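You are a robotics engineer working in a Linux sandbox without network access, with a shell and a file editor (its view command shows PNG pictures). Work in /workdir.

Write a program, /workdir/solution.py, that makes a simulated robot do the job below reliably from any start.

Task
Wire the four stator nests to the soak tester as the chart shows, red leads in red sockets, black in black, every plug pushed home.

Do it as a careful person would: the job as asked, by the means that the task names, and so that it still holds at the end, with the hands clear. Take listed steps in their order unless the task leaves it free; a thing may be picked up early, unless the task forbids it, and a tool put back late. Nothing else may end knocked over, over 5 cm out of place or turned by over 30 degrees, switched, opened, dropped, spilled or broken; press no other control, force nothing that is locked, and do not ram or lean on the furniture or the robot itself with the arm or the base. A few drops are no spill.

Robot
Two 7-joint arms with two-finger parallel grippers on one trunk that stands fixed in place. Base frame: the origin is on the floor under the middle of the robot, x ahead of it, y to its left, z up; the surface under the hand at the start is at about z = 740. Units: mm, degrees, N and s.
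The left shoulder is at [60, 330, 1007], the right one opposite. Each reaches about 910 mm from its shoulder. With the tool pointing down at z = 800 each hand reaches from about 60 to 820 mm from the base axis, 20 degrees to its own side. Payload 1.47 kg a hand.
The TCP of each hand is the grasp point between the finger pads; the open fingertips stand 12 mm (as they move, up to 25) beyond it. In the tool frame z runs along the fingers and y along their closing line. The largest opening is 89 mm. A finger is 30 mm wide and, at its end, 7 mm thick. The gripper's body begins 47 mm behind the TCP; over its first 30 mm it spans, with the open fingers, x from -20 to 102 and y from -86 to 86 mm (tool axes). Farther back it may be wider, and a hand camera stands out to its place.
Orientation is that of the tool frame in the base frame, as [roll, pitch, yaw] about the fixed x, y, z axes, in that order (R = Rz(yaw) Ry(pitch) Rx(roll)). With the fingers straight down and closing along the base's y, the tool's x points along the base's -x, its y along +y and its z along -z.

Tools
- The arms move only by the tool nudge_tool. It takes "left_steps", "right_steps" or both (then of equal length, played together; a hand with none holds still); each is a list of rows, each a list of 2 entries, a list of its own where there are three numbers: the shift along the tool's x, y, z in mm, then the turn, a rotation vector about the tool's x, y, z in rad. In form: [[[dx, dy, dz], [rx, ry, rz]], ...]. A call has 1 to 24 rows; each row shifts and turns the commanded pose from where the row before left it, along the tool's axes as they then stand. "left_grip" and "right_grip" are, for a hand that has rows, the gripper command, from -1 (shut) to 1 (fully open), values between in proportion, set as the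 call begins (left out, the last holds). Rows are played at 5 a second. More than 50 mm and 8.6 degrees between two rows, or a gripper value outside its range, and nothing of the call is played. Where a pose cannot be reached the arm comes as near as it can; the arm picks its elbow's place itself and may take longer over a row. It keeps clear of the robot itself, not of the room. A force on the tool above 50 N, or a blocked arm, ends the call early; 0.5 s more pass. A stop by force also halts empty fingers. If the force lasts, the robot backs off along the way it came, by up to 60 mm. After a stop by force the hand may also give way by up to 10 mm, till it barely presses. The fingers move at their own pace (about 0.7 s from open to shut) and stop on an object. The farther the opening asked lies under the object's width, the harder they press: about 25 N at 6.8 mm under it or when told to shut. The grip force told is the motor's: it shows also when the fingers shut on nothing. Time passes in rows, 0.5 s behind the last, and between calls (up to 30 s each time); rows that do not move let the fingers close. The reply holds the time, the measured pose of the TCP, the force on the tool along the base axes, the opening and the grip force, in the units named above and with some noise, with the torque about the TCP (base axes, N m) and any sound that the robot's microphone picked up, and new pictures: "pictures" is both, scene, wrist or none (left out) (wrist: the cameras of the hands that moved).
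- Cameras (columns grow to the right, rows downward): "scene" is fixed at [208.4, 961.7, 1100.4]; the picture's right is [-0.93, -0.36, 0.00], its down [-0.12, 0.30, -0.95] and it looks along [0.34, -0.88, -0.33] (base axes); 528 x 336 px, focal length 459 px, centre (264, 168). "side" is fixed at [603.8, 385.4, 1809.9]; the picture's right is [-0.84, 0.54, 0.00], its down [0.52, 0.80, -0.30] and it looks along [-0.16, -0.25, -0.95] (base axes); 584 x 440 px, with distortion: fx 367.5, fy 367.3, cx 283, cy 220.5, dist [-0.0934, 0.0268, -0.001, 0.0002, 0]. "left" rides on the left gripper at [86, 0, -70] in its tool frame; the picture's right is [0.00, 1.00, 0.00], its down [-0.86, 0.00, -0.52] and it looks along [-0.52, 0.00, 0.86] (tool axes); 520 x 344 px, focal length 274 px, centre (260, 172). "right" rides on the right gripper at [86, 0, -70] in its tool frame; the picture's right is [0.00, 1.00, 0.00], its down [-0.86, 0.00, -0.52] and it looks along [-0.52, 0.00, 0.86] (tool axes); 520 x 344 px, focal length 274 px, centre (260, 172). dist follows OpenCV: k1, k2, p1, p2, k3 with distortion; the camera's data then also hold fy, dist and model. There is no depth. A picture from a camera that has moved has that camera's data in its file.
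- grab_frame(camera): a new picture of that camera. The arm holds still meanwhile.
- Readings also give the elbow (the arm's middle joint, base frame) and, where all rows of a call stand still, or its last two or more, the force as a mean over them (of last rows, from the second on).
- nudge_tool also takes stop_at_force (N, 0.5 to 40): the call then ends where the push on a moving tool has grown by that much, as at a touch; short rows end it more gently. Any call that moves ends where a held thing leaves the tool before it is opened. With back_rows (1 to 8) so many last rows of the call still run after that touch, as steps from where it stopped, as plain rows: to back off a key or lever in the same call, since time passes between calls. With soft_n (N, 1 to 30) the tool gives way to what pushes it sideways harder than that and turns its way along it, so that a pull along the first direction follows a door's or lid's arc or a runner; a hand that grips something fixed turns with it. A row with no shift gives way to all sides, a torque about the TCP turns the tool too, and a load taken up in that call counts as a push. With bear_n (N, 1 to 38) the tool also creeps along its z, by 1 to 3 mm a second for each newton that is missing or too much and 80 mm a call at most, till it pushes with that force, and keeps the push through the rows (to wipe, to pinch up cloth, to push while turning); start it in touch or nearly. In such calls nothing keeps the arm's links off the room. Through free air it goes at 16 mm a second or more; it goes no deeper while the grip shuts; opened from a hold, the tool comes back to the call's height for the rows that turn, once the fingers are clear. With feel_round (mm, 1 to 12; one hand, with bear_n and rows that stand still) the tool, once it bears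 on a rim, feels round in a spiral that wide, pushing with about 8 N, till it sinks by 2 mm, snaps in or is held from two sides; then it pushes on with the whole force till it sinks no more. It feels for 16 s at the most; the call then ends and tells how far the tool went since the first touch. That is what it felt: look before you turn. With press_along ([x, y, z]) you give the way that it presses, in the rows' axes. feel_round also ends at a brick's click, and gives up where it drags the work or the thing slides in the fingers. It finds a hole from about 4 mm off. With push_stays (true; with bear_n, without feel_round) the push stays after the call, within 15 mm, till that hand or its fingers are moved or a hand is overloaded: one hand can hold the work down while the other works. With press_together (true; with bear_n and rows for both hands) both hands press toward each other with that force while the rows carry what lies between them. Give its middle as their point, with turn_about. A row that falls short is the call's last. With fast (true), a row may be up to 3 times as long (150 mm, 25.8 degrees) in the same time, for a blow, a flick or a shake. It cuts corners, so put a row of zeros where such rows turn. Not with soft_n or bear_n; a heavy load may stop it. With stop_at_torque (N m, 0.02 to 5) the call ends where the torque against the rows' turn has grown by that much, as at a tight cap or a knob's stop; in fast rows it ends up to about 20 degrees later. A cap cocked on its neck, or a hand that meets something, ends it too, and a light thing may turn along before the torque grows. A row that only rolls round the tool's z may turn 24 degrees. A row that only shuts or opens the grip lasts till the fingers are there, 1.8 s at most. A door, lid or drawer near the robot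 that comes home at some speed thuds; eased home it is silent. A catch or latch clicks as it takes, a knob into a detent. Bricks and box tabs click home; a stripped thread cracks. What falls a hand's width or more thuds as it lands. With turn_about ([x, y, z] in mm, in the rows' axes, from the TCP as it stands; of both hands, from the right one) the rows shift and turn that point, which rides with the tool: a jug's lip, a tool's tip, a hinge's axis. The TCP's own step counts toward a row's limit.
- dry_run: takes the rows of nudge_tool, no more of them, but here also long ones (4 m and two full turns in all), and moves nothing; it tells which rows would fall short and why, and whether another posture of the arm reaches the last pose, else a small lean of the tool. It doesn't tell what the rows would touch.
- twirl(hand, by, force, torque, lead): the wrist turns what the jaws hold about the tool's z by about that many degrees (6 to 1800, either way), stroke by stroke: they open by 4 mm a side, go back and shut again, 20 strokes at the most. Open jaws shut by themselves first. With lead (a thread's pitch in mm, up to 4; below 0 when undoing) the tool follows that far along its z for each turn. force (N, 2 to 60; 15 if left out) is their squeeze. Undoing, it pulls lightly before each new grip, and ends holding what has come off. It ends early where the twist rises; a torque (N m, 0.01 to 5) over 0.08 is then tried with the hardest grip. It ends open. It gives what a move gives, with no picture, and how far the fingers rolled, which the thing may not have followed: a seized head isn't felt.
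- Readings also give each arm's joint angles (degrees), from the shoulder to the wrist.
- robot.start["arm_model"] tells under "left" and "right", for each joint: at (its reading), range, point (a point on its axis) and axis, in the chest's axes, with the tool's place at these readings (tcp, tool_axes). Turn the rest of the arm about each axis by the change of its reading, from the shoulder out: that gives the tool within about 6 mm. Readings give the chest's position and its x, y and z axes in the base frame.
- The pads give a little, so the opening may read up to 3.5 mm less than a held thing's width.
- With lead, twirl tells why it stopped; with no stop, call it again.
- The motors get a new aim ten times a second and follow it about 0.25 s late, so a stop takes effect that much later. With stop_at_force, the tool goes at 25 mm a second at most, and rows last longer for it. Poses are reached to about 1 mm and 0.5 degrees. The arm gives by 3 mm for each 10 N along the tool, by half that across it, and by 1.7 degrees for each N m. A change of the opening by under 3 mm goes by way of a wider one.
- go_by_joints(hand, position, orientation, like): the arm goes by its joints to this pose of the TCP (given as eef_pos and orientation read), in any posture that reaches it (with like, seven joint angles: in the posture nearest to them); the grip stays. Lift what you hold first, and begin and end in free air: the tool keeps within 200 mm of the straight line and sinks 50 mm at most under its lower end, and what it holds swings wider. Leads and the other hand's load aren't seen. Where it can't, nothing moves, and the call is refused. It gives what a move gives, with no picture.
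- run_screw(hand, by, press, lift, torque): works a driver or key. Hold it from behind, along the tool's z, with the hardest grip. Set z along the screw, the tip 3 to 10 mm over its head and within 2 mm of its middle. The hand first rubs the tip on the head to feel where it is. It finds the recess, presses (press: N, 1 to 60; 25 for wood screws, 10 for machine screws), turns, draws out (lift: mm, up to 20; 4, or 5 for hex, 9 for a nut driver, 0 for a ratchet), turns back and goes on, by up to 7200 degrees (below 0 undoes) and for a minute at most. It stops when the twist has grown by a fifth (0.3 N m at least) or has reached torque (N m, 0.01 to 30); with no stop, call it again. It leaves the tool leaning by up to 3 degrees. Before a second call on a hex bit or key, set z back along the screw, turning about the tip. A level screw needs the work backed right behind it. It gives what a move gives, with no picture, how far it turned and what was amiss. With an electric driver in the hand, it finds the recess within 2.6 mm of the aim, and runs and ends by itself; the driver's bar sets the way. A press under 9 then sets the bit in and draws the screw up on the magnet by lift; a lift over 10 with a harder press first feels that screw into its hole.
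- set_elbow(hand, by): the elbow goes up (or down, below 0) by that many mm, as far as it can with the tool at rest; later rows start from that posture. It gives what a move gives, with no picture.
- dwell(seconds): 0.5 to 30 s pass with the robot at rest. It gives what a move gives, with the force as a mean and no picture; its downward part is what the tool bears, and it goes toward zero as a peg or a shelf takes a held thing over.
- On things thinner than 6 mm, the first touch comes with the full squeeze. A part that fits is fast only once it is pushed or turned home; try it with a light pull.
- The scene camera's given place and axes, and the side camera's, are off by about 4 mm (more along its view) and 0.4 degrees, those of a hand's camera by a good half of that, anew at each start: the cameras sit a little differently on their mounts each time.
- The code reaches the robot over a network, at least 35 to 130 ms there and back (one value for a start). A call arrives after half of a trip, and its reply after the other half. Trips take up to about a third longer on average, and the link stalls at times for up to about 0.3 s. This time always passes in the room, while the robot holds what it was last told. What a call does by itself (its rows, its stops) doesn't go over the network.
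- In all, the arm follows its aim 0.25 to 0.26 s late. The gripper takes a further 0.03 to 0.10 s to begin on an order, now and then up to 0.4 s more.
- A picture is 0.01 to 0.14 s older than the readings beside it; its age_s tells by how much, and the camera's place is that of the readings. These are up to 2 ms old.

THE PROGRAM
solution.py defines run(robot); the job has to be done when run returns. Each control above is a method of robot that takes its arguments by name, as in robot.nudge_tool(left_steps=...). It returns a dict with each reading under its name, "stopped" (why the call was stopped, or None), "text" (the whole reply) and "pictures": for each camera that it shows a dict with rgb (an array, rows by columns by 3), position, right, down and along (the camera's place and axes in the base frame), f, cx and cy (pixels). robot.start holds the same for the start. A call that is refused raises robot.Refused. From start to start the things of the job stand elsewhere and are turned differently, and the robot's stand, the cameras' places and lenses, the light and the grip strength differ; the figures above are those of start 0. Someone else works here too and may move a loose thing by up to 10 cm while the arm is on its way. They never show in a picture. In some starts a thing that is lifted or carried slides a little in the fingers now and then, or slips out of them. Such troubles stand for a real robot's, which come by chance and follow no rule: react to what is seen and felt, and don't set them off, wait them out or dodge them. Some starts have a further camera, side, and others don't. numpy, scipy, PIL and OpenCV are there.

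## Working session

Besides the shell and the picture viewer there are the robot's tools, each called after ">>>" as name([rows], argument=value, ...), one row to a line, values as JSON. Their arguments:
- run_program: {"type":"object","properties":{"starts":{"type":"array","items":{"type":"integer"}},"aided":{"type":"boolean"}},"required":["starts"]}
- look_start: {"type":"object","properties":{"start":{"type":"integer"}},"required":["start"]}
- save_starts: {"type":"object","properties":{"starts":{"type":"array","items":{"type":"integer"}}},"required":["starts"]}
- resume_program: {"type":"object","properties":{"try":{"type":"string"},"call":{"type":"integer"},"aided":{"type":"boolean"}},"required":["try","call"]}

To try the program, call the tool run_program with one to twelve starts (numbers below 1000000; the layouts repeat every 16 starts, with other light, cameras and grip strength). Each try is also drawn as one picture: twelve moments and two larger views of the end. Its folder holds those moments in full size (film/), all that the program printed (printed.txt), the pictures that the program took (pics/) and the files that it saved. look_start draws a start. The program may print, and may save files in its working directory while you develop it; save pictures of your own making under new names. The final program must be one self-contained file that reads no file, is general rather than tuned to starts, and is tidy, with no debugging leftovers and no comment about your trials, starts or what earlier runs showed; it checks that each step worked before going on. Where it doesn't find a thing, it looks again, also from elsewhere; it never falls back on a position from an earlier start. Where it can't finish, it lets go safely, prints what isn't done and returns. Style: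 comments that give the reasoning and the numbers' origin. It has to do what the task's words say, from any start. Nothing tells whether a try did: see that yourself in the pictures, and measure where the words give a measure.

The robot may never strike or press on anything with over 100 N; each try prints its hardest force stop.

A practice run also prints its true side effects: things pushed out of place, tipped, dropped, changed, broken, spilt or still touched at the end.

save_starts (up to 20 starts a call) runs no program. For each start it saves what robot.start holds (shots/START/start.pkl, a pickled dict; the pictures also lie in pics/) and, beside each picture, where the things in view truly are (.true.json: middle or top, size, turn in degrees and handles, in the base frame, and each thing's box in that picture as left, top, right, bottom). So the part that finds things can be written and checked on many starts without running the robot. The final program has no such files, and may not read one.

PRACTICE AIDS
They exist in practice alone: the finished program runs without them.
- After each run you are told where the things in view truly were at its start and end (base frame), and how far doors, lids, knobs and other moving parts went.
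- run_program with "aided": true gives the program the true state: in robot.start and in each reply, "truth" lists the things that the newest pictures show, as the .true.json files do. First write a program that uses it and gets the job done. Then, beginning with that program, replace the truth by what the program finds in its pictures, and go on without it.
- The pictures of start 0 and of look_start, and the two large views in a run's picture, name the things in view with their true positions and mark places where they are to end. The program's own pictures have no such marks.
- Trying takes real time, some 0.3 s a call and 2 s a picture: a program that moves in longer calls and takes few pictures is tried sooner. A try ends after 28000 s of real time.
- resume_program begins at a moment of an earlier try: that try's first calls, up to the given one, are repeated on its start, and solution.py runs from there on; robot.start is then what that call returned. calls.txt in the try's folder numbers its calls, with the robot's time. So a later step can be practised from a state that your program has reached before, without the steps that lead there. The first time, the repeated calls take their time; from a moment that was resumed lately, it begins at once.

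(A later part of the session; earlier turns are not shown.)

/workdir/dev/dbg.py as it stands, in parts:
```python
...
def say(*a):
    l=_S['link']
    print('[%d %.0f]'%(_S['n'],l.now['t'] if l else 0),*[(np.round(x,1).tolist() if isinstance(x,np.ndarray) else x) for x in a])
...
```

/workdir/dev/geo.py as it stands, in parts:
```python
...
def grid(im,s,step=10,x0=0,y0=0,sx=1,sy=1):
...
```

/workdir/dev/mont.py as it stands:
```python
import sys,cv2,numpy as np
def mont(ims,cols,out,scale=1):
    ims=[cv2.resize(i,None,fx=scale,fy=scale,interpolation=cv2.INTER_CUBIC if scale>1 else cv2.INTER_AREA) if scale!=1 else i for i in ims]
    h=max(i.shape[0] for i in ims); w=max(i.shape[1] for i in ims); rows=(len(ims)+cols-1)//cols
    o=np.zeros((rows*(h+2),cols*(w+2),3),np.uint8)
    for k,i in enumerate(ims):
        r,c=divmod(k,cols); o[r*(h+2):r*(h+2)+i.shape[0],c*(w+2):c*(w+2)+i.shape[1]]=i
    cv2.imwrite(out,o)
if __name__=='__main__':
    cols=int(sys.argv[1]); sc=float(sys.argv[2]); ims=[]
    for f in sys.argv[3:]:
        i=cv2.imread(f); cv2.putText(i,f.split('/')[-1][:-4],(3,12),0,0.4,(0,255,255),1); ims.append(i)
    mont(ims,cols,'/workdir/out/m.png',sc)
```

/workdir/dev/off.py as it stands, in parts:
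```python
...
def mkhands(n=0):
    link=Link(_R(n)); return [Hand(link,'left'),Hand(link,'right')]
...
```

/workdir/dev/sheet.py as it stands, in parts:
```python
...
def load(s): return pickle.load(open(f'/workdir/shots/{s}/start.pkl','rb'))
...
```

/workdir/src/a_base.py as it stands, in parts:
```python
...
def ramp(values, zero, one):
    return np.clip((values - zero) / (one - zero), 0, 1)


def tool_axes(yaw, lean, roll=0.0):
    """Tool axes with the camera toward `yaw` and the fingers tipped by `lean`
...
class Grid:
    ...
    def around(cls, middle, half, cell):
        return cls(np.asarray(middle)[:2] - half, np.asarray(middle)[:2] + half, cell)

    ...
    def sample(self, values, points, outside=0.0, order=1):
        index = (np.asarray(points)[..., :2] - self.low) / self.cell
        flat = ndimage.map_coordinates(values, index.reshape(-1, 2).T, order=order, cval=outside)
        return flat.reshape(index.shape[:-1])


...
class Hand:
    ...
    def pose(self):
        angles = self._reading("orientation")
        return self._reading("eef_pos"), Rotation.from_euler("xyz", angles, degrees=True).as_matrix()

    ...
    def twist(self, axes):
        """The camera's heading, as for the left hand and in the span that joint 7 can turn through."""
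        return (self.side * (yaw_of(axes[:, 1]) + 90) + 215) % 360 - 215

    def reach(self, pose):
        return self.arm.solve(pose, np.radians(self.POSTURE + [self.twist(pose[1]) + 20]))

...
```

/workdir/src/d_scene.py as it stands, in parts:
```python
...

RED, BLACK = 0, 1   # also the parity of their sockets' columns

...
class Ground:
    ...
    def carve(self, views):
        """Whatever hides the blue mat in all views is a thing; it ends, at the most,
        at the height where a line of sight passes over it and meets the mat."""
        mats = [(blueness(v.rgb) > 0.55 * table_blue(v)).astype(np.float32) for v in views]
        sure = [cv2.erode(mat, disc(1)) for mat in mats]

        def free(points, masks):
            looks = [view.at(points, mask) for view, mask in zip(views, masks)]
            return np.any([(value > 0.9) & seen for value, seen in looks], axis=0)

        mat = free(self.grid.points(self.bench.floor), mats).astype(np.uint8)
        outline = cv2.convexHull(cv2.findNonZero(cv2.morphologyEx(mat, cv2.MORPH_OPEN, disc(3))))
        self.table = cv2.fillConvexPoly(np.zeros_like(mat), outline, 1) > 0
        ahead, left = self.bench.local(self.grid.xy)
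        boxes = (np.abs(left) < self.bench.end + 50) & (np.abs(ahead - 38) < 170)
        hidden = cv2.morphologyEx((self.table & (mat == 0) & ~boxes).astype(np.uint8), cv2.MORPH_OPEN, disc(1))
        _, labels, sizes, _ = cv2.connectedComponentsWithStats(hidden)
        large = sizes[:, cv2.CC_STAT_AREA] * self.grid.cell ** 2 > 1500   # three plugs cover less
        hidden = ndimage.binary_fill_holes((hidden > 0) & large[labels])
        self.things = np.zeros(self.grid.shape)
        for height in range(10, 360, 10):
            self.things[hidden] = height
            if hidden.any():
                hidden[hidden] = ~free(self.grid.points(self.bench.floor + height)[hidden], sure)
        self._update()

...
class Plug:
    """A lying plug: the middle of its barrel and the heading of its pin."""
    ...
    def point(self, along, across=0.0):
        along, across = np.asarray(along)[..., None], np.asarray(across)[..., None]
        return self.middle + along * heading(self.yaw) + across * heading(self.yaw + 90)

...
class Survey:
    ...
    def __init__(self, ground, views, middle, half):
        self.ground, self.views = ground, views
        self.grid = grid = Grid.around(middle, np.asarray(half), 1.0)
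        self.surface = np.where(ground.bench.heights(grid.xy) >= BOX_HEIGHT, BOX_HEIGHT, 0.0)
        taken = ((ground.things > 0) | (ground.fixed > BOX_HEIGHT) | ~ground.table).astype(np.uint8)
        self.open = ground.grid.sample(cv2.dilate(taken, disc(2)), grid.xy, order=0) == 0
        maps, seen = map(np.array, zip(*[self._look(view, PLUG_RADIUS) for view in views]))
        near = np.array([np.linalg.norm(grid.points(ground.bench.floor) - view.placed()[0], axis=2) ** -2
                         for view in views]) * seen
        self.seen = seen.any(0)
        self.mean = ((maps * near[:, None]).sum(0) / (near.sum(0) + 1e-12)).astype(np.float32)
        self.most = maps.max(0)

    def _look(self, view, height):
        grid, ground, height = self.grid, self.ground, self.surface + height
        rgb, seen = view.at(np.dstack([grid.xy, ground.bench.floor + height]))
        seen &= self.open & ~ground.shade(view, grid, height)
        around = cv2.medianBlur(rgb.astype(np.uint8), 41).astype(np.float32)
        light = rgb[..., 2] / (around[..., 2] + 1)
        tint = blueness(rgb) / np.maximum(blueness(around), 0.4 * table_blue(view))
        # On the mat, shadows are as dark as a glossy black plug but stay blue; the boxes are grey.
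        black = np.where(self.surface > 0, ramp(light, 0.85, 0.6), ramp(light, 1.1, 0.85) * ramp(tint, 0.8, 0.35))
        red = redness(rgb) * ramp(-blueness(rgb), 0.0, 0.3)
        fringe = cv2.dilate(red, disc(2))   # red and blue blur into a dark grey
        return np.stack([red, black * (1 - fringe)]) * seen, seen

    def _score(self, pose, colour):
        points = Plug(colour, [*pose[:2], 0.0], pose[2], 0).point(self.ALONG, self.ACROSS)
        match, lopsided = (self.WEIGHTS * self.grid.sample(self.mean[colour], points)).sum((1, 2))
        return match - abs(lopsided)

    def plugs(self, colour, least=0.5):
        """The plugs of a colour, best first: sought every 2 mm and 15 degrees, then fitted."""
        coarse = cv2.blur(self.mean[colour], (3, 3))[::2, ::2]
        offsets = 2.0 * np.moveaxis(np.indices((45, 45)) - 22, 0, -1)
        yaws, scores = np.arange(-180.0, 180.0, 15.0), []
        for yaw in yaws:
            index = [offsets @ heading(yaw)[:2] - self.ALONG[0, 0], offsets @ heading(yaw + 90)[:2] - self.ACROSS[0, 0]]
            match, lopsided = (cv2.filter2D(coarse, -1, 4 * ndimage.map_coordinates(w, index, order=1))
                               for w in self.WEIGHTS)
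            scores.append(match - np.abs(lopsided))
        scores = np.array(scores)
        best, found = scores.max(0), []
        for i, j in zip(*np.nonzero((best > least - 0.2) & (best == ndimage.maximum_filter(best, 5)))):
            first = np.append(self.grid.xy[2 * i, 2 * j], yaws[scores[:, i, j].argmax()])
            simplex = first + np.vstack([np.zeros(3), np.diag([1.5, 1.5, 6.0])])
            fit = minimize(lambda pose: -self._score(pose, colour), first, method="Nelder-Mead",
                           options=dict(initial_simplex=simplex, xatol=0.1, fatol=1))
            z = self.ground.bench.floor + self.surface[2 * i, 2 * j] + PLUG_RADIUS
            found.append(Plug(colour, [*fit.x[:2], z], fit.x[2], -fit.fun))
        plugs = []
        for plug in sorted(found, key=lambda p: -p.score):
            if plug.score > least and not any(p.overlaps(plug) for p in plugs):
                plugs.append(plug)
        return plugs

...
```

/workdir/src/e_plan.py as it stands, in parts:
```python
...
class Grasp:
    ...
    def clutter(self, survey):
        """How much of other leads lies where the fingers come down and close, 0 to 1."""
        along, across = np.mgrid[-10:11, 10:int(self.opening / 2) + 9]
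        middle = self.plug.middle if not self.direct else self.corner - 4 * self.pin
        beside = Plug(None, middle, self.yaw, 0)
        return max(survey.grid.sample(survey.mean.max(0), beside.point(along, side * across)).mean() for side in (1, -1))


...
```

```bash
cd /workdir && python3 - <<'E'
exec(open('/workdir/dev/off.py').read())
H=mkhands(0)
for h in H:
    print(np.degrees(h.arm.low),np.degrees(h.arm.high))
    for yaw in range(-210,150,30):
        out=[]
        for lean in(0,60,-30):
            p=(np.array([580,h.side*250,790.]),tool_axes(h.yaw(yaw),lean)); j=h.reach(p)
            out.append(None if j is None else np.degrees(j).round().astype(int).tolist())
        print(h.name,yaw,round(h.twist(p[1])),*out)
E
```

```text
[-175. -116. -175.   -3. -175.  -95. -175.] [175. 118. 175. 181. 175. 178. 175.]
left -210 -210 [-43, 42, 57, 112, -46, 52, -171] None [-38, 28, 36, 134, -51, -3, -168]
left -180 -180 [8, 25, 1, 115, 0, 40, -171] None [28, 21, -17, 140, 5, -10, -171]
left -150 -150 [31, 27, -24, 115, 16, 41, -152] None [59, 28, -47, 134, -21, 6, -111]
left -120 -120 [31, 27, -24, 115, 16, 41, -122] [-3, 56, -11, 74, 49, 100, -148] [55, 30, -40, 122, -22, 30, -81]
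left -90 -90 [31, 27, -24, 115, 16, 41, -92] [-2, 40, -12, 105, 68, 78, -146] [47, 36, -32, 107, -13, 52, -62]
left -60 -60 [31, 27, -24, 115, 16, 41, -62] [3, 28, -12, 127, 97, 58, -149] [37, 43, -26, 90, -4, 71, -44]
left -30 -30 [31, 27, -24, 115, 16, 41, -32] [18, 21, -16, 137, 141, 45, -159] [28, 49, -23, 78, 7, 84, -24]
left 0 0 [31, 27, -24, 115, 16, 41, -2] [39, 44, -24, 145, 10, -62, 20] [21, 50, -21, 75, 17, 89, -2]
left 30 30 [31, 27, -24, 115, 16, 41, 28] [93, 77, -78, 137, -50, -17, 135] [16, 45, -19, 83, 27, 83, 18]
left 60 60 [31, 27, -24, 115, 16, 41, 58] [71, 45, -47, 119, -47, 41, 132] [13, 37, -17, 98, 38, 70, 37]
left 90 90 [31, 27, -24, 115, 16, 41, 88] [54, 53, -33, 91, -27, 74, 131] [12, 28, -15, 113, 50, 52, 53]
left 120 120 [31, 27, -24, 115, 16, 41, 118] [36, 71, -25, 51, -14, 108, 138] [13, 22, -10, 125, 64, 31, 69]
[-175. -116. -175.   -3. -175.  -95. -175.] [175. 118. 175. 181. 175. 178. 175.]
right -210 -210 [-43, 42, 57, 112, -46, 52, -171] None [-38, 28, 36, 134, -51, -3, -169]
right -180 -180 [8, 25, 1, 115, 0, 40, -171] None [28, 21, -17, 140, 5, -10, -171]
right -150 -150 [31, 27, -24, 115, 16, 41, -152] None [59, 28, -47, 134, -21, 6, -111]
right -120 -120 [31, 27, -24, 115, 16, 41, -122] [-3, 56, -11, 74, 49, 100, -148] [55, 30, -40, 122, -22, 30, -81]
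right -90 -90 [31, 27, -24, 115, 16, 41, -92] [-3, 40, -12, 105, 68, 78, -146] [47, 36, -32, 107, -13, 52, -62]
right -60 -60 [31, 27, -24, 115, 16, 41, -62] [3, 28, -12, 127, 97, 59, -149] [37, 43, -26, 90, -4, 71, -44]
right -30 -30 [31, 27, -24, 115, 16, 41, -32] [18, 21, -16, 137, 141, 45, -159] [28, 49, -23, 78, 7, 84, -24]
right 0 0 [31, 27, -24, 115, 16, 41, -2] [39, 44, -24, 145, 10, -62, 20] [21, 50, -21, 75, 17, 89, -2]
right 30 30 [31, 27, -24, 115, 16, 41, 28] [93, 77, -78, 137, -50, -17, 135] [16, 45, -19, 83, 27, 83, 18]
right 60 60 [31, 27, -24, 115, 16, 41, 58] [71, 45, -47, 119, -47, 41, 132] [13, 37, -17, 98, 38, 70, 37]
right 90 90 [31, 27, -24, 115, 16, 41, 88] [54, 53, -33, 91, -27, 74, 131] [12, 28, -15, 113, 50, 52, 53]
right 120 120 [31, 27, -24, 115, 16, 41, 118] [36, 71, -25, 51, -14, 108, 138] [13, 22, -10, 125, 64, 31, 69]
```

```bash
cd /workdir && python3 - <<'E'
s=open('/workdir/src/d_scene.py').read()
s=s.replace('''            if hidden.any():
''','''            if height >= 190:   # only the chart behind the nests is taken to be taller
                hidden &= ahead > self.bench.row + 140
            if hidden.any():
''')
s=s.replace('''        return np.stack([red, black * (1 - fringe)]) * seen, seen
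''','''        metal = ramp(rgb[..., 1] / (around[..., 1] + 1), 1.15, 1.7) * (1 - red)
        return np.stack([red, black * (1 - fringe), metal]) * seen, seen
''')
s=s.replace('''        points = Plug(colour, [*pose[:2], 0.0], pose[2], 0).point(self.ALONG, self.ACROSS)
        match, lopsided = (self.WEIGHTS * self.grid.sample(self.mean[colour], points)).sum((1, 2))
        return match - abs(lopsided)
''','''        plug = Plug(colour, [*pose[:2], 0.0], pose[2], 0)
        values = self.grid.sample(self.mean[colour], plug.point(self.ALONG, self.ACROSS))
        match, lopsided = (self.WEIGHTS * values).sum((1, 2))
        return match - abs(lopsided)

    def _glint(self, plug):
        """Of the bare pin: it tells a plug's front from its back, and a plug from a shadow."""
        points = plug.point(np.arange(16, 27)[:, None], np.arange(-2, 3))
        return self.grid.sample(self.mean[METAL], points).max(1).mean()
''')
s=s.replace('''            found.append(Plug(colour, [*fit.x[:2], z], fit.x[2], -fit.fun))
''','''            for pose in (fit.x, fit.x + [0, 0, 180]):
                plug = Plug(colour, [*pose[:2], z], pose[2], 0)
                plug.score = 0.75 * self._score(pose, colour) + 0.25 * self._glint(plug)
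                found.append(plug)
''')
s=s.replace("RED, BLACK = 0, 1   # also the parity of their sockets' columns","RED, BLACK, METAL = 0, 1, 2   # the first two are also the parity of their sockets' columns")
s=s.replace("        self.most = maps.max(0)\n","        self.most = maps.max(0)\n        self.leads = np.maximum(self.mean[RED], self.mean[BLACK])\n")
s=s.replace("(best > least - 0.2)","(best > least - 0.15)")
open('/workdir/src/d_scene.py','w').write(s)
E
sed -i 's/survey.mean.max(0)/survey.leads/' src/e_plan.py src/g_job.py
python3 dev/t5.py | grep -A9 -e right -e "9 left" | cut -c1-100
```

```text
008_start7 right 16 tasks 3.2
  1.5 0.96 PLUG red 4 [ 497. -294.  746.] 75 skew 0 psi 80.0 clutter 0.0
  1.9 0.96 PLUG red 4 [ 534. -304.  746.] 75 skew -15 psi 60.0 clutter 0.01
  1.9 0.91 PLUG red D [ 766. -257.  746.] 56 skew 0 psi 90.0 clutter 0.0
  2.2 0.92 PLUG black D [ 615. -308.  746.] 86 skew 15 psi 100.0 clutter 0.0
  2.6 0.92 PLUG black D [ 653. -309.  746.] 87 skew 0 psi 100.0 clutter 0.0
  2.6 0.92 PLUG black 4 [ 418. -324.  746.] 79 skew 0 psi 80.0 clutter 0.0
  2.6 0.90 PLUG red D [ 797. -279.  746.] 56 skew 0 psi 90.0 clutter 0.0
  2.8 0.92 PLUG black 4 [ 455. -331.  746.] 79 skew 0 psi 80.0 clutter 0.0
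008_start9 left 16 tasks 3.4
  1.7 0.94 PLUG black A [641. 340. 746.] -59 skew 0 psi -90.0 clutter 0.0
  1.9 0.96 PLUG red A [540. 318. 746.] -65 skew 0 psi -100.0 clutter 0.0
  2.3 0.95 PLUG red A [574. 333. 746.] -66 skew 0 psi -100.0 clutter 0.0
  2.3 0.93 PLUG black A [674. 359. 746.] -59 skew 0 psi -90.0 clutter 0.0
  3.5 0.86 PLUG red 1 [384. 354. 746.] -79 skew 0 psi -80.0 clutter 0.0
  3.6 0.92 PLUG red 1 [421. 362. 746.] -79 skew 0 psi -80.0 clutter 0.0
  4.7 0.67 PLUG black 1 [510. 389. 746.] -86 skew 0 psi -90.0 clutter 0.05
  5.3 0.66 PLUG black 1 [471. 386. 746.] -85 skew 0 psi -90.0 clutter 0.27
008_start9 right 16 tasks 3.5
  2.0 0.97 PLUG red D [ 675. -210.  746.] 76 skew 0 psi 90.0 clutter 0.0
  2.1 0.84 PLUG red 4 [ 463. -245.  746.] 99 skew 30 psi 130.0 clutter 0.12
  2.3 0.97 PLUG red 4 [ 500. -240.  746.] 99 skew 30 psi 130.0 clutter 0.12
  2.5 0.87 PLUG black D [ 556. -237.  746.] 100 skew 15 psi 120.0 clutter 0.0
  2.5 0.95 PLUG black 4 [ 370. -220.  746.] 101 skew -15 psi 90.0 clutter 0.0
  2.6 0.97 PLUG red D [ 712. -219.  746.] 76 skew 0 psi 90.0 clutter 0.0
  2.6 0.94 PLUG black 4 [ 407. -213.  746.] 101 skew 15 psi 120.0 clutter 0.0
  2.7 0.93 PLUG black D [ 593. -230.  746.] 100 skew 0 psi 100.0 clutter 0.0
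008_start14 left 16 tasks 3.9
--
008_start14 right 16 tasks 3.8
  1.9 0.94 PLUG red 4 [ 479. -287.  746.] 88 skew -15 psi 70.0 clutter 0.03
  2.0 0.95 PLUG red D [ 727. -256.  746.] 105 skew -15 psi 90.0 clutter 0.01
  2.4 0.96 PLUG red D [ 763. -246.  746.] 105 skew -30 psi 90.0 clutter 0.16
  2.5 0.90 PLUG black D [ 591. -289.  746.] 88 skew 30 psi 120.0 clutter 0.09
  2.6 0.78 PLUG red 4 [ 536. -303.  746.] 87 skew -30 psi 60.0 clutter 0.05
  2.6 0.90 PLUG black 4 [ 402. -263.  746.] 115 skew 15 psi 130.0 clutter 0.0
  2.9 0.84 PLUG black D [ 629. -290.  746.] 89 skew 30 psi 120.0 clutter 0.09
  5.6 0.88 PLUG black 4 [ 435. -244.  746.] 115 skew 0 psi 110.0 clutter 0.0
```

```bash
cd /workdir && cat src/*.py dev/dbg.py > solution.py; cat > dev/build.sh <<'E'
#!/bin/sh
cd /workdir && cat src/*.py dev/dbg.py > solution.py && python3 -c "import ast;ast.parse(open('solution.py').read())"
E
chmod +x dev/build.sh
```

```text
(no output)
```

>>> run_program(starts=[7,9])

```text
start 7: the program ran to its end; ended at 521 s after 436 calls; force stops 1, the hardest at 50 N; side effects: none; picture: runs/009_start7/film.png
truly, at the start (base frame, mm): red lead middle [373.0, 327.0, 742.0]; red plug middle [413.0, 225.0, 746.0], turned -149.0 degrees; red plug middle [445.0, 245.0, 746.0], turned -149.0 degrees; black lead middle [416.0, -432.0, 743.0]; black plug middle [418.0, -322.0, 746.0], turned -17.0 degrees; black plug middle [455.0, -329.0, 746.0], turned 177.0 degrees; red lead middle [487.0, -401.0, 743.0]; red plug middle [497.0, -292.0, 746.0], turned 172.0 degrees; red plug middle [534.0, -302.0, 746.0], turned -160.0 degrees; black lead middle [511.0, 371.0, 743.0]; black plug middle [496.0, 263.0, 746.0], turned 175.0 degrees; black plug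 middle [534.0, 264.0, 746.0], turned 12.0 degrees; red lead middle [675.0, 364.0, 743.0]; red plug middle [607.0, 278.0, 746.0], turned -23.0 degrees; red plug middle [641.0, 260.0, 746.0], turned 87.0 degrees; black lead middle [628.0, -415.0, 743.0]
truly, at the end (base frame, mm): red lead middle [373.0, 327.0, 742.0]; red plug middle [413.0, 225.0, 746.0], turned -149.0 degrees; red plug middle [445.0, 245.0, 746.0], turned -149.0 degrees; black lead middle [416.0, -432.0, 743.0]; black plug middle [418.0, -322.0, 746.0], turned -17.0 degrees; black plug middle [455.0, -329.0, 746.0], turned 177.0 degrees; red lead middle [597.0, -75.0, 840.0]; red plug middle [504.0, -151.0, 782.0], turned 83.0 degrees; red plug middle [617.0, 45.0, 783.0], turned 136.0 degrees; black lead middle [596.0, 24.0, 818.0]; black plug middle [504.0, 95.0, 783.0], turned -94.0 degrees; black plug middle [617.0, -101.0, 782.0], turned -94.0 degrees; red lead middle [677.0, 363.0, 743.0]; red plug middle [595.0, 288.0, 746.0], turned -32.0 degrees; red plug middle [639.0, 258.0, 746.0], turned 135.0 degrees; black lead middle [628.0, -415.0, 743.0]
ank and bears again, or is held from two sides; the commanded pose is now the measured one ['stops so far: 1', 'stopped in row 3 (right hand): it sank and bears again, or is held from two sides; the commanded pose is now the measured one']
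[253 370] alone [([543.0, -286.0, 746.0], -25, np.float64(0.96), np.float64(0.87))] 3
[253 370] PLUG red B [543.0, -286.0, 746.0] -25 skew 15 psi -180.0 clutter 0.0
[261 384] touch 0.0 stopped in row 8 (right hand): the force on the tool changed by as much as was asked; the commanded pose now lies on the row's line, as far along as the tool got [0.0, -0.2, 0.5] [-0.4, -0.4, 0.0]
[264 386] tip 1.7 0.79 12.2
[268 396] socket -0.4 -0.1
[274 403] enter [0.8, 0.0, -7.8] [-0.7, -0.4, 3.0]
[275 405] push [2.7, 0.7, -10.9] [-4.5, -2.6, 13.0] False
[276 406] push [1.0, 0.4, -11.6] [-1.4, -0.2, 1.2] False
[277 408] push [1.3, 0.4, -13.8] [-2.4, -1.2, 8.3] True
[286 419] PLUG red D [765.0, -257.0, 746.0] 56 skew 0 psi 90.0 clutter 0.0
[294 432] touch 0.0 None [-0.7, 0.0, 2.9] [-0.1, -0.1, 0.0]
[297 434] tip 0.1 0.71 12.5
[304 445] enter [-0.3, -0.3, -7.5] [-0.1, -0.5, 2.7]
[305 447] push [0.3, -0.2, -15.3] [-3.7, -1.7, 11.0] True
[313 456] alone [([795.0, -268.0, 746.0], -6, np.float64(0.82), np.float64(0.94))] 1
[313 456] PLUG red 3 [795.0, -268.0, 746.0] -6 skew 15 psi 160.0 clutter 0.02
[316 462] TROUBLE the right hand was stopped: stopped in row 3 (right hand): the force on the tool passed its limit at 50 N (the readings are from after the stop); the commanded pose is now the measured one
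[324 471] alone [([795.0, -268.0, 746.0], -6, np.float64(0.79), np.float64(0.94))] 1
[324 471] PLUG red 3 [795.0, -268.0, 746.0] -6 skew 15 psi 160.0 clutter 0.02
[332 483] touch 14.6 stopped in row 3 (right hand): the force on the tool changed by as much as was asked; the commanded pose now lies on the row's line, as far along as the tool got [0.7, -1.2, -0.6] [0.0, -1.1, 14.6]
[332 483] TROUBLE a finger came down on something
[340 493] alone [([795.0, -268.0, 746.0], -6, np.float64(0.81), np.float64(0.94))] 1
[340 493] PLUG red 3 [795.0, -268.0, 746.0] -6 skew 15 psi 160.0 clutter 0.02
[348 505] touch 14.4 stopped in row 3 (right hand): the force on the tool changed by as much as was asked; the commanded pose now lies on the row's line, as far along as the tool got [0.6, -1.5, 0.2] [0.6, -0.6, 14.4]
[348 505] TROUBLE a finger came down on something
not done: red D to red 3
not done: black D to black 3
not done: black 4 to black B
real 869 s

start 9: the program ran to its end; ended at 541 s after 438 calls; force stops 0; side effects: none; picture: runs/009_start9/film.png
truly, at the start (base frame, mm): red lead middle [383.0, 462.0, 743.0]; red plug middle [385.0, 352.0, 746.0], turned 17.0 degrees; red plug middle [422.0, 360.0, 746.0], turned 127.0 degrees; black lead middle [410.0, -320.0, 743.0]; black plug middle [371.0, -218.0, 746.0], turned 5.0 degrees; black plug middle [408.0, -211.0, 746.0], turned -161.0 degrees; red lead middle [498.0, -346.0, 743.0]; red plug middle [463.0, -243.0, 746.0], turned -164.0 degrees; red plug middle [500.0, -237.0, 746.0], turned -137.0 degrees; black lead middle [487.0, 492.0, 743.0]; black plug middle [472.0, 384.0, 746.0], turned 174.0 degrees; black plug middle [510.0, 385.0, 746.0], turned 149.0 degrees; red lead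 middle [508.0, 417.0, 746.0]; red plug middle [541.0, 316.0, 746.0], turned 37.0 degrees; red plug middle [576.0, 331.0, 746.0], turned -160.0 degrees; black lead middle [594.0, -337.0, 743.0]
truly, at the end (base frame, mm): red lead middle [383.0, 462.0, 743.0]; red plug middle [385.0, 352.0, 746.0], turned 17.0 degrees; red plug middle [422.0, 360.0, 746.0], turned 127.0 degrees; black lead middle [502.0, -119.0, 865.0]; black plug middle [454.0, -99.0, 782.0], turned 114.0 degrees; black plug middle [569.0, -102.0, 792.0], turned 129.0 degrees; red lead middle [498.0, -346.0, 743.0]; red plug middle [463.0, -243.0, 746.0], turned 7.0 degrees; red plug middle [500.0, -237.0, 746.0], turned -137.0 degrees; black lead middle [487.0, 492.0, 743.0]; black plug middle [472.0, 384.0, 746.0], turned 174.0 degrees; red lead middle [508.0, 417.0, 746.0]; red plug middle [541.0, 316.0, 746.0], turned 36.0 degrees; red plug middle [576.0, 331.0, 746.0], turned -160.0 degrees; black lead middle [589.0, -25.0, 800.0]; black plug middle [534.0, -179.0, 751.0], turned -56.0 degrees
 the row's line, as far along as the tool got [-0.6, -0.1, 0.0] [0.9, -0.3, 0.1]
[234 367] alone [([360.0, -315.0, 746.0], -6, np.float64(0.87), np.float64(0.72)), ([592.0, -230.0, 746.0], 100, np.float64(0.93), 0.0)] 2
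[234 367] LAY [360.0, -315.0, 746.0] -6 0 0 False to [410.0, -330.0, 746.0] -60.0
[239 377] touch 12.1 stopped in row 3 (right hand): the force on the tool changed by as much as was asked; the commanded pose now lies on the row's line, as far along as the tool got [1.1, -0.1, 1.7] [-0.5, -0.1, 12.1]
[239 377] TROUBLE a finger came down on something
[247 387] alone [([365.0, -323.0, 746.0], -40, np.float64(0.88), np.float64(0.75)), ([592.0, -230.0, 746.0], 100, np.float64(0.92), 0.0)] 2
[247 387] LAY [365.0, -323.0, 746.0] -40 0 0 False to [410.0, -330.0, 746.0] -60.0
[253 401] touch 0.3 stopped in row 8 (right hand): the force on the tool changed by as much as was asked; the commanded pose now lies on the row's line, as far along as the tool got [-0.6, 0.0, 0.2] [-0.6, -0.8, 0.3]
[267 419] alone [([593.0, -229.0, 746.0], 100, np.float64(0.92), 0.0), ([411.0, -335.0, 746.0], -31, np.float64(0.89), 0.0)] 2
[267 419] PLUG black B [593.0, -229.0, 746.0] 100 skew 0 psi 130.0 clutter 0.0
[273 430] touch -0.0 None [-0.1, -0.4, 0.8] [-0.9, -0.1, -0.0]
[276 432] tip -1.3 0.57 12.4
[280 441] socket 0.2 0.0
[287 448] enter [0.6, -0.3, -7.6] [-1.3, -1.0, 3.2]
[288 450] push [1.1, -0.0, -14.2] [-2.4, -2.4, 8.7] True
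[296 460] PLUG black D [411.0, -335.0, 746.0] -32 skew 0 psi -80.0 clutter 0.0
[301 474] touch -0.0 stopped in row 8 (right hand): the force on the tool changed by as much as was asked; the commanded pose now lies on the row's line, as far along as the tool got [0.0, -0.2, -0.2] [0.9, -0.2, -0.0]
[304 476] tip 3.9 0.56 12.2
[306 479] TROUBLE the right hand was stopped: stopped in row 5 (right hand): the arm was blocked (arm near the robot's body); the commanded pose is now the measured one
[314 488] PLUG black D [421.0, -337.0, 746.0] 4 skew 30 psi 100.0 clutter 0.08
[319 500] touch -0.0 None [-0.3, -0.3, -0.7] [0.8, -0.9, -0.0]
[322 502] tip -6.5 0.52 12.6
[333 518] enter [0.4, -2.5, -9.1] [-0.1, -0.3, 4.5]
[334 519] push [0.6, -2.5, -9.0] [-0.3, -1.2, 3.5] False
[335 521] push [0.7, -2.4, -9.1] [-1.7, -0.3, 3.6] False
[336 522] push [0.8, -2.4, -9.1] [-1.9, -1.5, 4.2] False
[337 524] push [0.8, -2.4, -9.2] [-0.3, -1.0, 3.9] False
[337 524] TROUBLE the plug does not snap home
not done: red 4 to red B
not done: black D to black 3
real 899 s
```

```bash
cd /workdir && sed -i 's/the force on the tool changed by as much as was asked; the commanded pose now lies on the row.s line, as far along as the tool got//' runs/009*/printed.txt; for s in 7 9; do grep -v -e touch -e socket runs/009_start$s/printed.txt | head -34| sed 's/np.float64//g' | cut -c1-190; echo; done
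```

```text
the chart says A to 2, B to 4, C to 1, D to 3
[36 51] PLUG black 1 [497.0, 264.0, 746.0] -87 skew 0 psi -90.0 clutter 0.0
[44 65] tip -1.1 0.71 12.5
[52 75] enter [0.2, -1.3, -0.9] [0.3, 0.6, 0.8]
[54 80] feel [-0.4, 1.6, -14.3] [0.4, 0.0, 0.2] stopped in row 3 (left hand): it sank and bears again, or is held from two sides; the commanded pose is now the measured one ['heard: snap', '
[62 89] alone [([545.0, 243.0, 746.0], 31, (0.91), (0.83))] 3
[62 89] LAY [545.0, 243.0, 746.0] 31 0 0 False to [586.0, 322.0, 746.0] 60.0
[80 118] alone [([586.0, 322.0, 746.0], 52, (0.92), (0.9))] 3
[80 118] PLUG black C [586.0, 322.0, 746.0] 52 skew 0 psi -130.0 clutter 0.0
[89 134] tip -1.5 0.77 12.4
[97 149] enter [0.6, 0.1, -2.5] [-0.3, 1.3, 0.7]
[99 154] feel [1.0, 1.1, -15.1] [0.0, -0.3, 0.1] stopped in row 3 (left hand): it sank and bears again, or is held from two sides; the commanded pose is now the measured one ['heard: snap', 
[107 163] PLUG black A [752.0, 218.0, 746.0] -93 skew 15 psi -90.0 clutter 0.0
[116 177] tip 0.3 0.88 12.3
[126 190] enter [-0.4, 0.4, -7.3] [-0.6, 0.8, 2.0]
[127 192] push [-0.0, 0.5, -14.5] [-4.3, 0.8, 9.6] True
[135 201] alone [([785.0, 200.0, 746.0], 1, (0.71), (0.82))] 1
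[135 201] LAY [785.0, 200.0, 746.0] 1 60.0 -40 False to [611.0, 347.0, 746.0] 60.0
[144 215] tip -6.7 0.48 12.5
[156 235] alone [([627.0, 331.0, 746.0], 72, (0.67), (0.78))] 1
[156 235] PLUG black 2 [627.0, 331.0, 746.0] 72 skew 0 psi -160.0 clutter 0.02
[166 250] tip -4.7 0.78 12.4
[175 260] TROUBLE the left hand does not get to its place
[183 270] alone [([678.0, 256.0, 746.0], -18, (0.69), (0.79))] 1
[183 270] PLUG black 2 [678.0, 256.0, 746.0] -18 skew 0 psi -160.0 clutter 0.0
[190 280] tip -4.3 0.8 12.3
[200 294] enter [0.0, 0.3, -0.4] [-0.1, 0.3, 1.7]
[202 298] feel [-0.8, -0.3, -7.4] [0.9, 0.2, 0.9] stopped in row 3 (left hand): it sank and bears again, or is held from two sides; the commanded pose is now the measured one ['stops so far:
[203 300] push [-0.2, -0.2, -8.0] [0.8, 0.6, -0.1] False
[204 302] push [0.3, -0.1, -8.4] [0.3, 1.6, 1.2] False
[205 303] push [0.4, 0.1, -8.4] [2.1, 0.8, 0.8] False
[206 305] push [0.4, 0.0, -8.8] [1.8, 0.9, 1.3] False
[206 305] TROUBLE the plug does not snap home
[214 314] alone [] 0

the chart says A to 2, B to 4, C to 1, D to 3
[34 51] PLUG black A [641.0, 339.0, 746.0] -59 skew -15 psi -90.0 clutter 0.0
[41 63] tip -1.7 0.67 12.5
[50 75] enter [0.6, -0.2, -7.2] [1.4, 1.5, 3.9]
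[51 77] push [0.7, 0.1, -13.9] [0.4, 0.1, 0.7] True
[59 86] alone [([678.0, 340.0, 746.0], 16, (0.88), (0.71))] 1
[59 86] PLUG black 2 [678.0, 340.0, 746.0] 16 skew 0 psi -160.0 clutter 0.0
[64 97] TROUBLE a finger came down on something
[73 114] alone [([678.0, 340.0, 746.0], 16, (0.87), (0.74))] 1
[73 114] PLUG black 2 [678.0, 340.0, 746.0] 16 skew 0 psi -160.0 clutter 0.0
[77 125] TROUBLE a finger came down on something
[86 140] alone [([677.0, 340.0, 746.0], 16, (0.9), (0.71))] 1
[86 140] PLUG black 2 [677.0, 340.0, 746.0] 16 skew 0 psi -160.0 clutter 0.0
[91 152] TROUBLE a finger came down on something
not done: red A to red 2
not done: red 1 to red C
not done: black A to black 2
not done: black 1 to black C
[107 176] PLUG red D [674.0, -211.0, 746.0] 76 skew 0 psi 90.0 clutter 0.0
[116 190] tip -1.3 0.72 12.2
[126 204] enter [0.6, -0.6, -7.6] [0.7, -1.3, 2.4]
[127 206] push [0.6, 0.1, -14.2] [-1.7, -0.5, 12.2] True
[135 215] alone [([710.0, -199.0, 746.0], -15, (0.91), (0.88)), ([462.0, -244.0, 746.0], 99, (0.93), 0.0)] 2
[135 215] PLUG red 3 [710.0, -199.0, 746.0] -15 skew 15 psi 160.0 clutter 0.01
[144 228] tip 0.9 0.73 12.4
[155 247] enter [0.8, 0.6, -7.2] [0.8, 0.3, 3.4]
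[156 249] push [1.1, 0.6, -13.6] [-1.7, -0.9, 12.8] True
[164 258] PLUG black 4 [370.0, -220.0, 746.0] 101 skew 15 psi 120.0 clutter 0.0
[173 272] tip 1.1 0.63 12.3
[183 284] enter [0.4, 0.5, -7.9] [1.5, -1.3, 4.4]
[184 286] push [1.0, 0.7, -14.5] [-1.7, -2.6, 15.3] True
[192 296] alone [([411.0, -181.0, 746.0], -152, (0.89), (0.76)), ([592.0, -229.0, 746.0], 100, (0.92), 0.0)] 2
[192 296] LAY [411.0, -181.0, 746.0] -152 0 0 False to [385.0, -230.0, 746.0] -60.0
[213 333] alone [([398.0, -228.0, 746.0], 125, (0.85), (0.64)), ([592.0, -229.0, 746.0], 100, (0.92), 0.0)] 2
```

View /workdir/runs/009_start7/film.png

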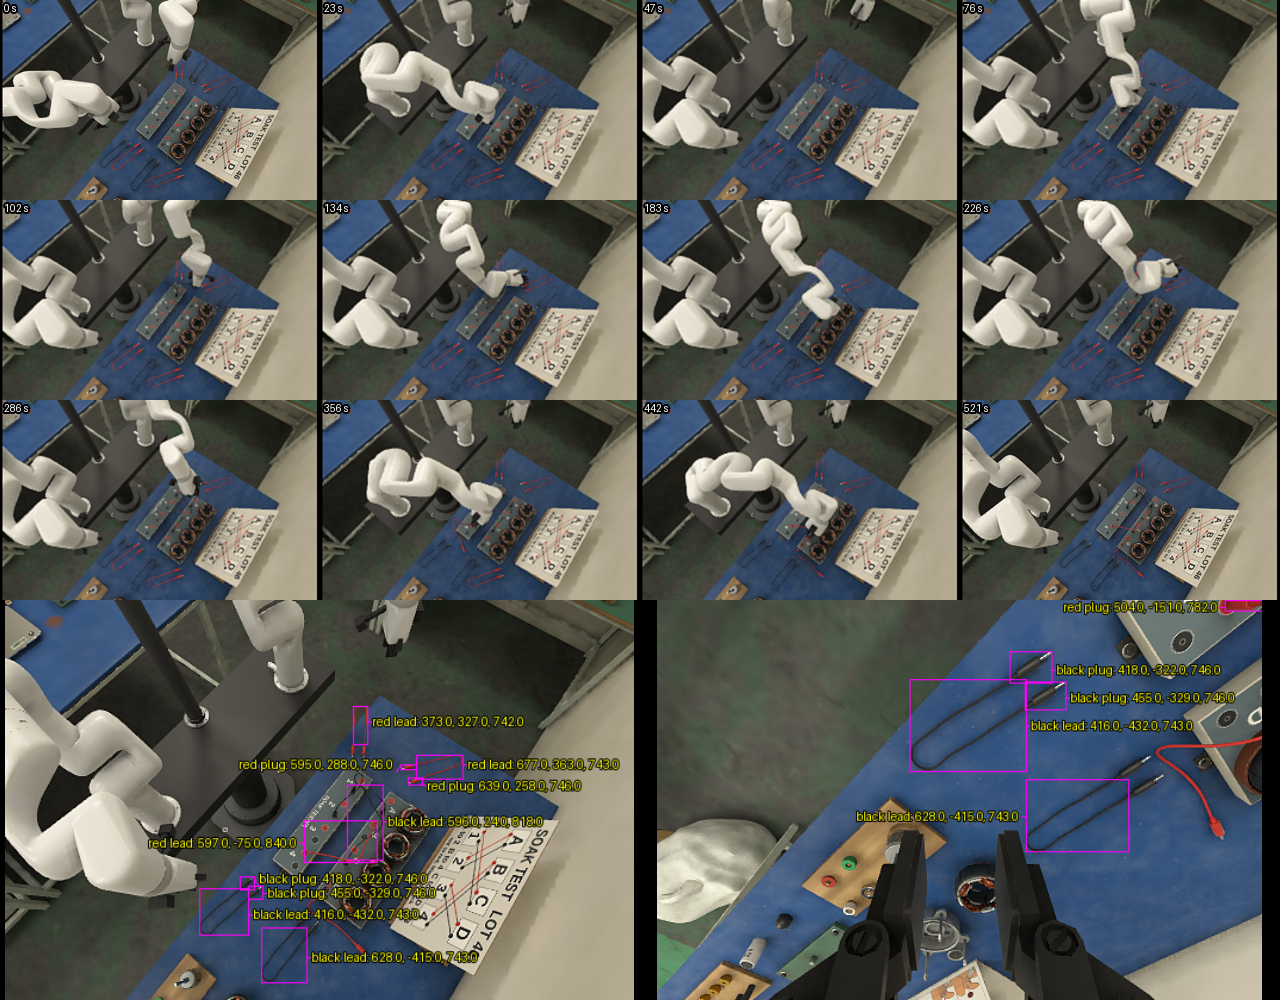

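```bash
cd /workdir && ls runs/009_start7/pics/*.png | sed 's/.*\///' | tr '\n' ' '; head -12 runs/009_start7/calls.txt | cut -c1-150; cat > dev/vm.py <<'E'
import sys,glob,pickle,cv2,numpy as np; sys.path.insert(0,'/workdir/dev')
from mont import mont
# vm.py run cols scale n1 n2 ... (nearest saved view at or before n; a:b ranges; 'end')
run,cols,sc=sys.argv[1],int(sys.argv[2]),float(sys.argv[3]); fs=sorted(glob.glob(f'/workdir/runs/{run}/v0*.pkl')+glob.glob(f'/workdir/runs/{run}/v1*.pkl')); ns=[int(f[-8:-4]) for f in fs]; ims=[]
for a in sys.argv[4:]:
    if a=='end': ims.append(cv2.imread(f'/workdir/runs/{run}/end.png')); continue
    sel=[n for n in ns if int(a.split(':')[0])<=n<=int(a.split(':')[1])] if ':' in a else [max(n for n in ns if n<=int(a))]
    for n in sel:
        i=pickle.load(open(fs[ns.index(n)],'rb'))['rgb'][...,::-1].copy(); cv2.putText(i,str(n),(3,16),0,0.6,(0,255,255),2); ims.append(i)
mont(ims,cols,'/workdir/out/m.png',sc)
E
python3 dev/vm.py 009_start7 3 1 60 95 105 124 133 173 175 183 214 284 303 end
```

```text
000_left.png 000_right.png 000_scene.png 000_side.png 005_left.png 009_left.png 012_left.png 016_left.png 022_right.png 025_right.png 030_right.png 033_right.png 039_left.png 043_left.png 046_left.png 050_left.png 053_left.png 056_left.png 060_left.png 063_left.png 068_left.png 075_left.png 079_left.png 083_left.png 096_left.png 099_left.png 104_left.png 110_left.png 122_left.png 125_left.png 131_left.png 138_left.png 143_left.png 146_left.png 157_left.png 161_left.png 165_left.png 173_left.png 177_left.png 183_left.png 193_left.png 196_left.png 203_left.png 211_left.png 222_left.png 226_left.png 232_left.png 239_left.png 244_left.png 256_left.png 260_left.png 264_left.png 269_left.png 274_left.png 279_left.png 294_left.png 297_left.png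 306_right.png 309_right.png 312_right.png 315_right.png 318_right.png 323_right.png 329_right.png 332_right.png 335_right.png 346_right.png 349_right.png 354_right.png 363_right.png 367_right.png 373_right.png 385_right.png 389_right.png 393_right.png 402_right.png 405_right.png 409_right.png 418_right.png 421_right.png 425_right.png 434_right.png 437_right.png 441_right.png 455_right.png 458_right.png 462_right.png 478_left.png 1 0.1 s dry_run
2 2.1 s nudge_tool
3 2.7 s dry_run
4 4.6 s nudge_tool
5 4.7 s grab_frame
6 4.8 s dry_run
7 6.3 s nudge_tool
8 6.4 s grab_frame
9 6.5 s dry_run
10 9.7 s nudge_tool
11 9.7 s grab_frame
12 9.8 s dry_run
```

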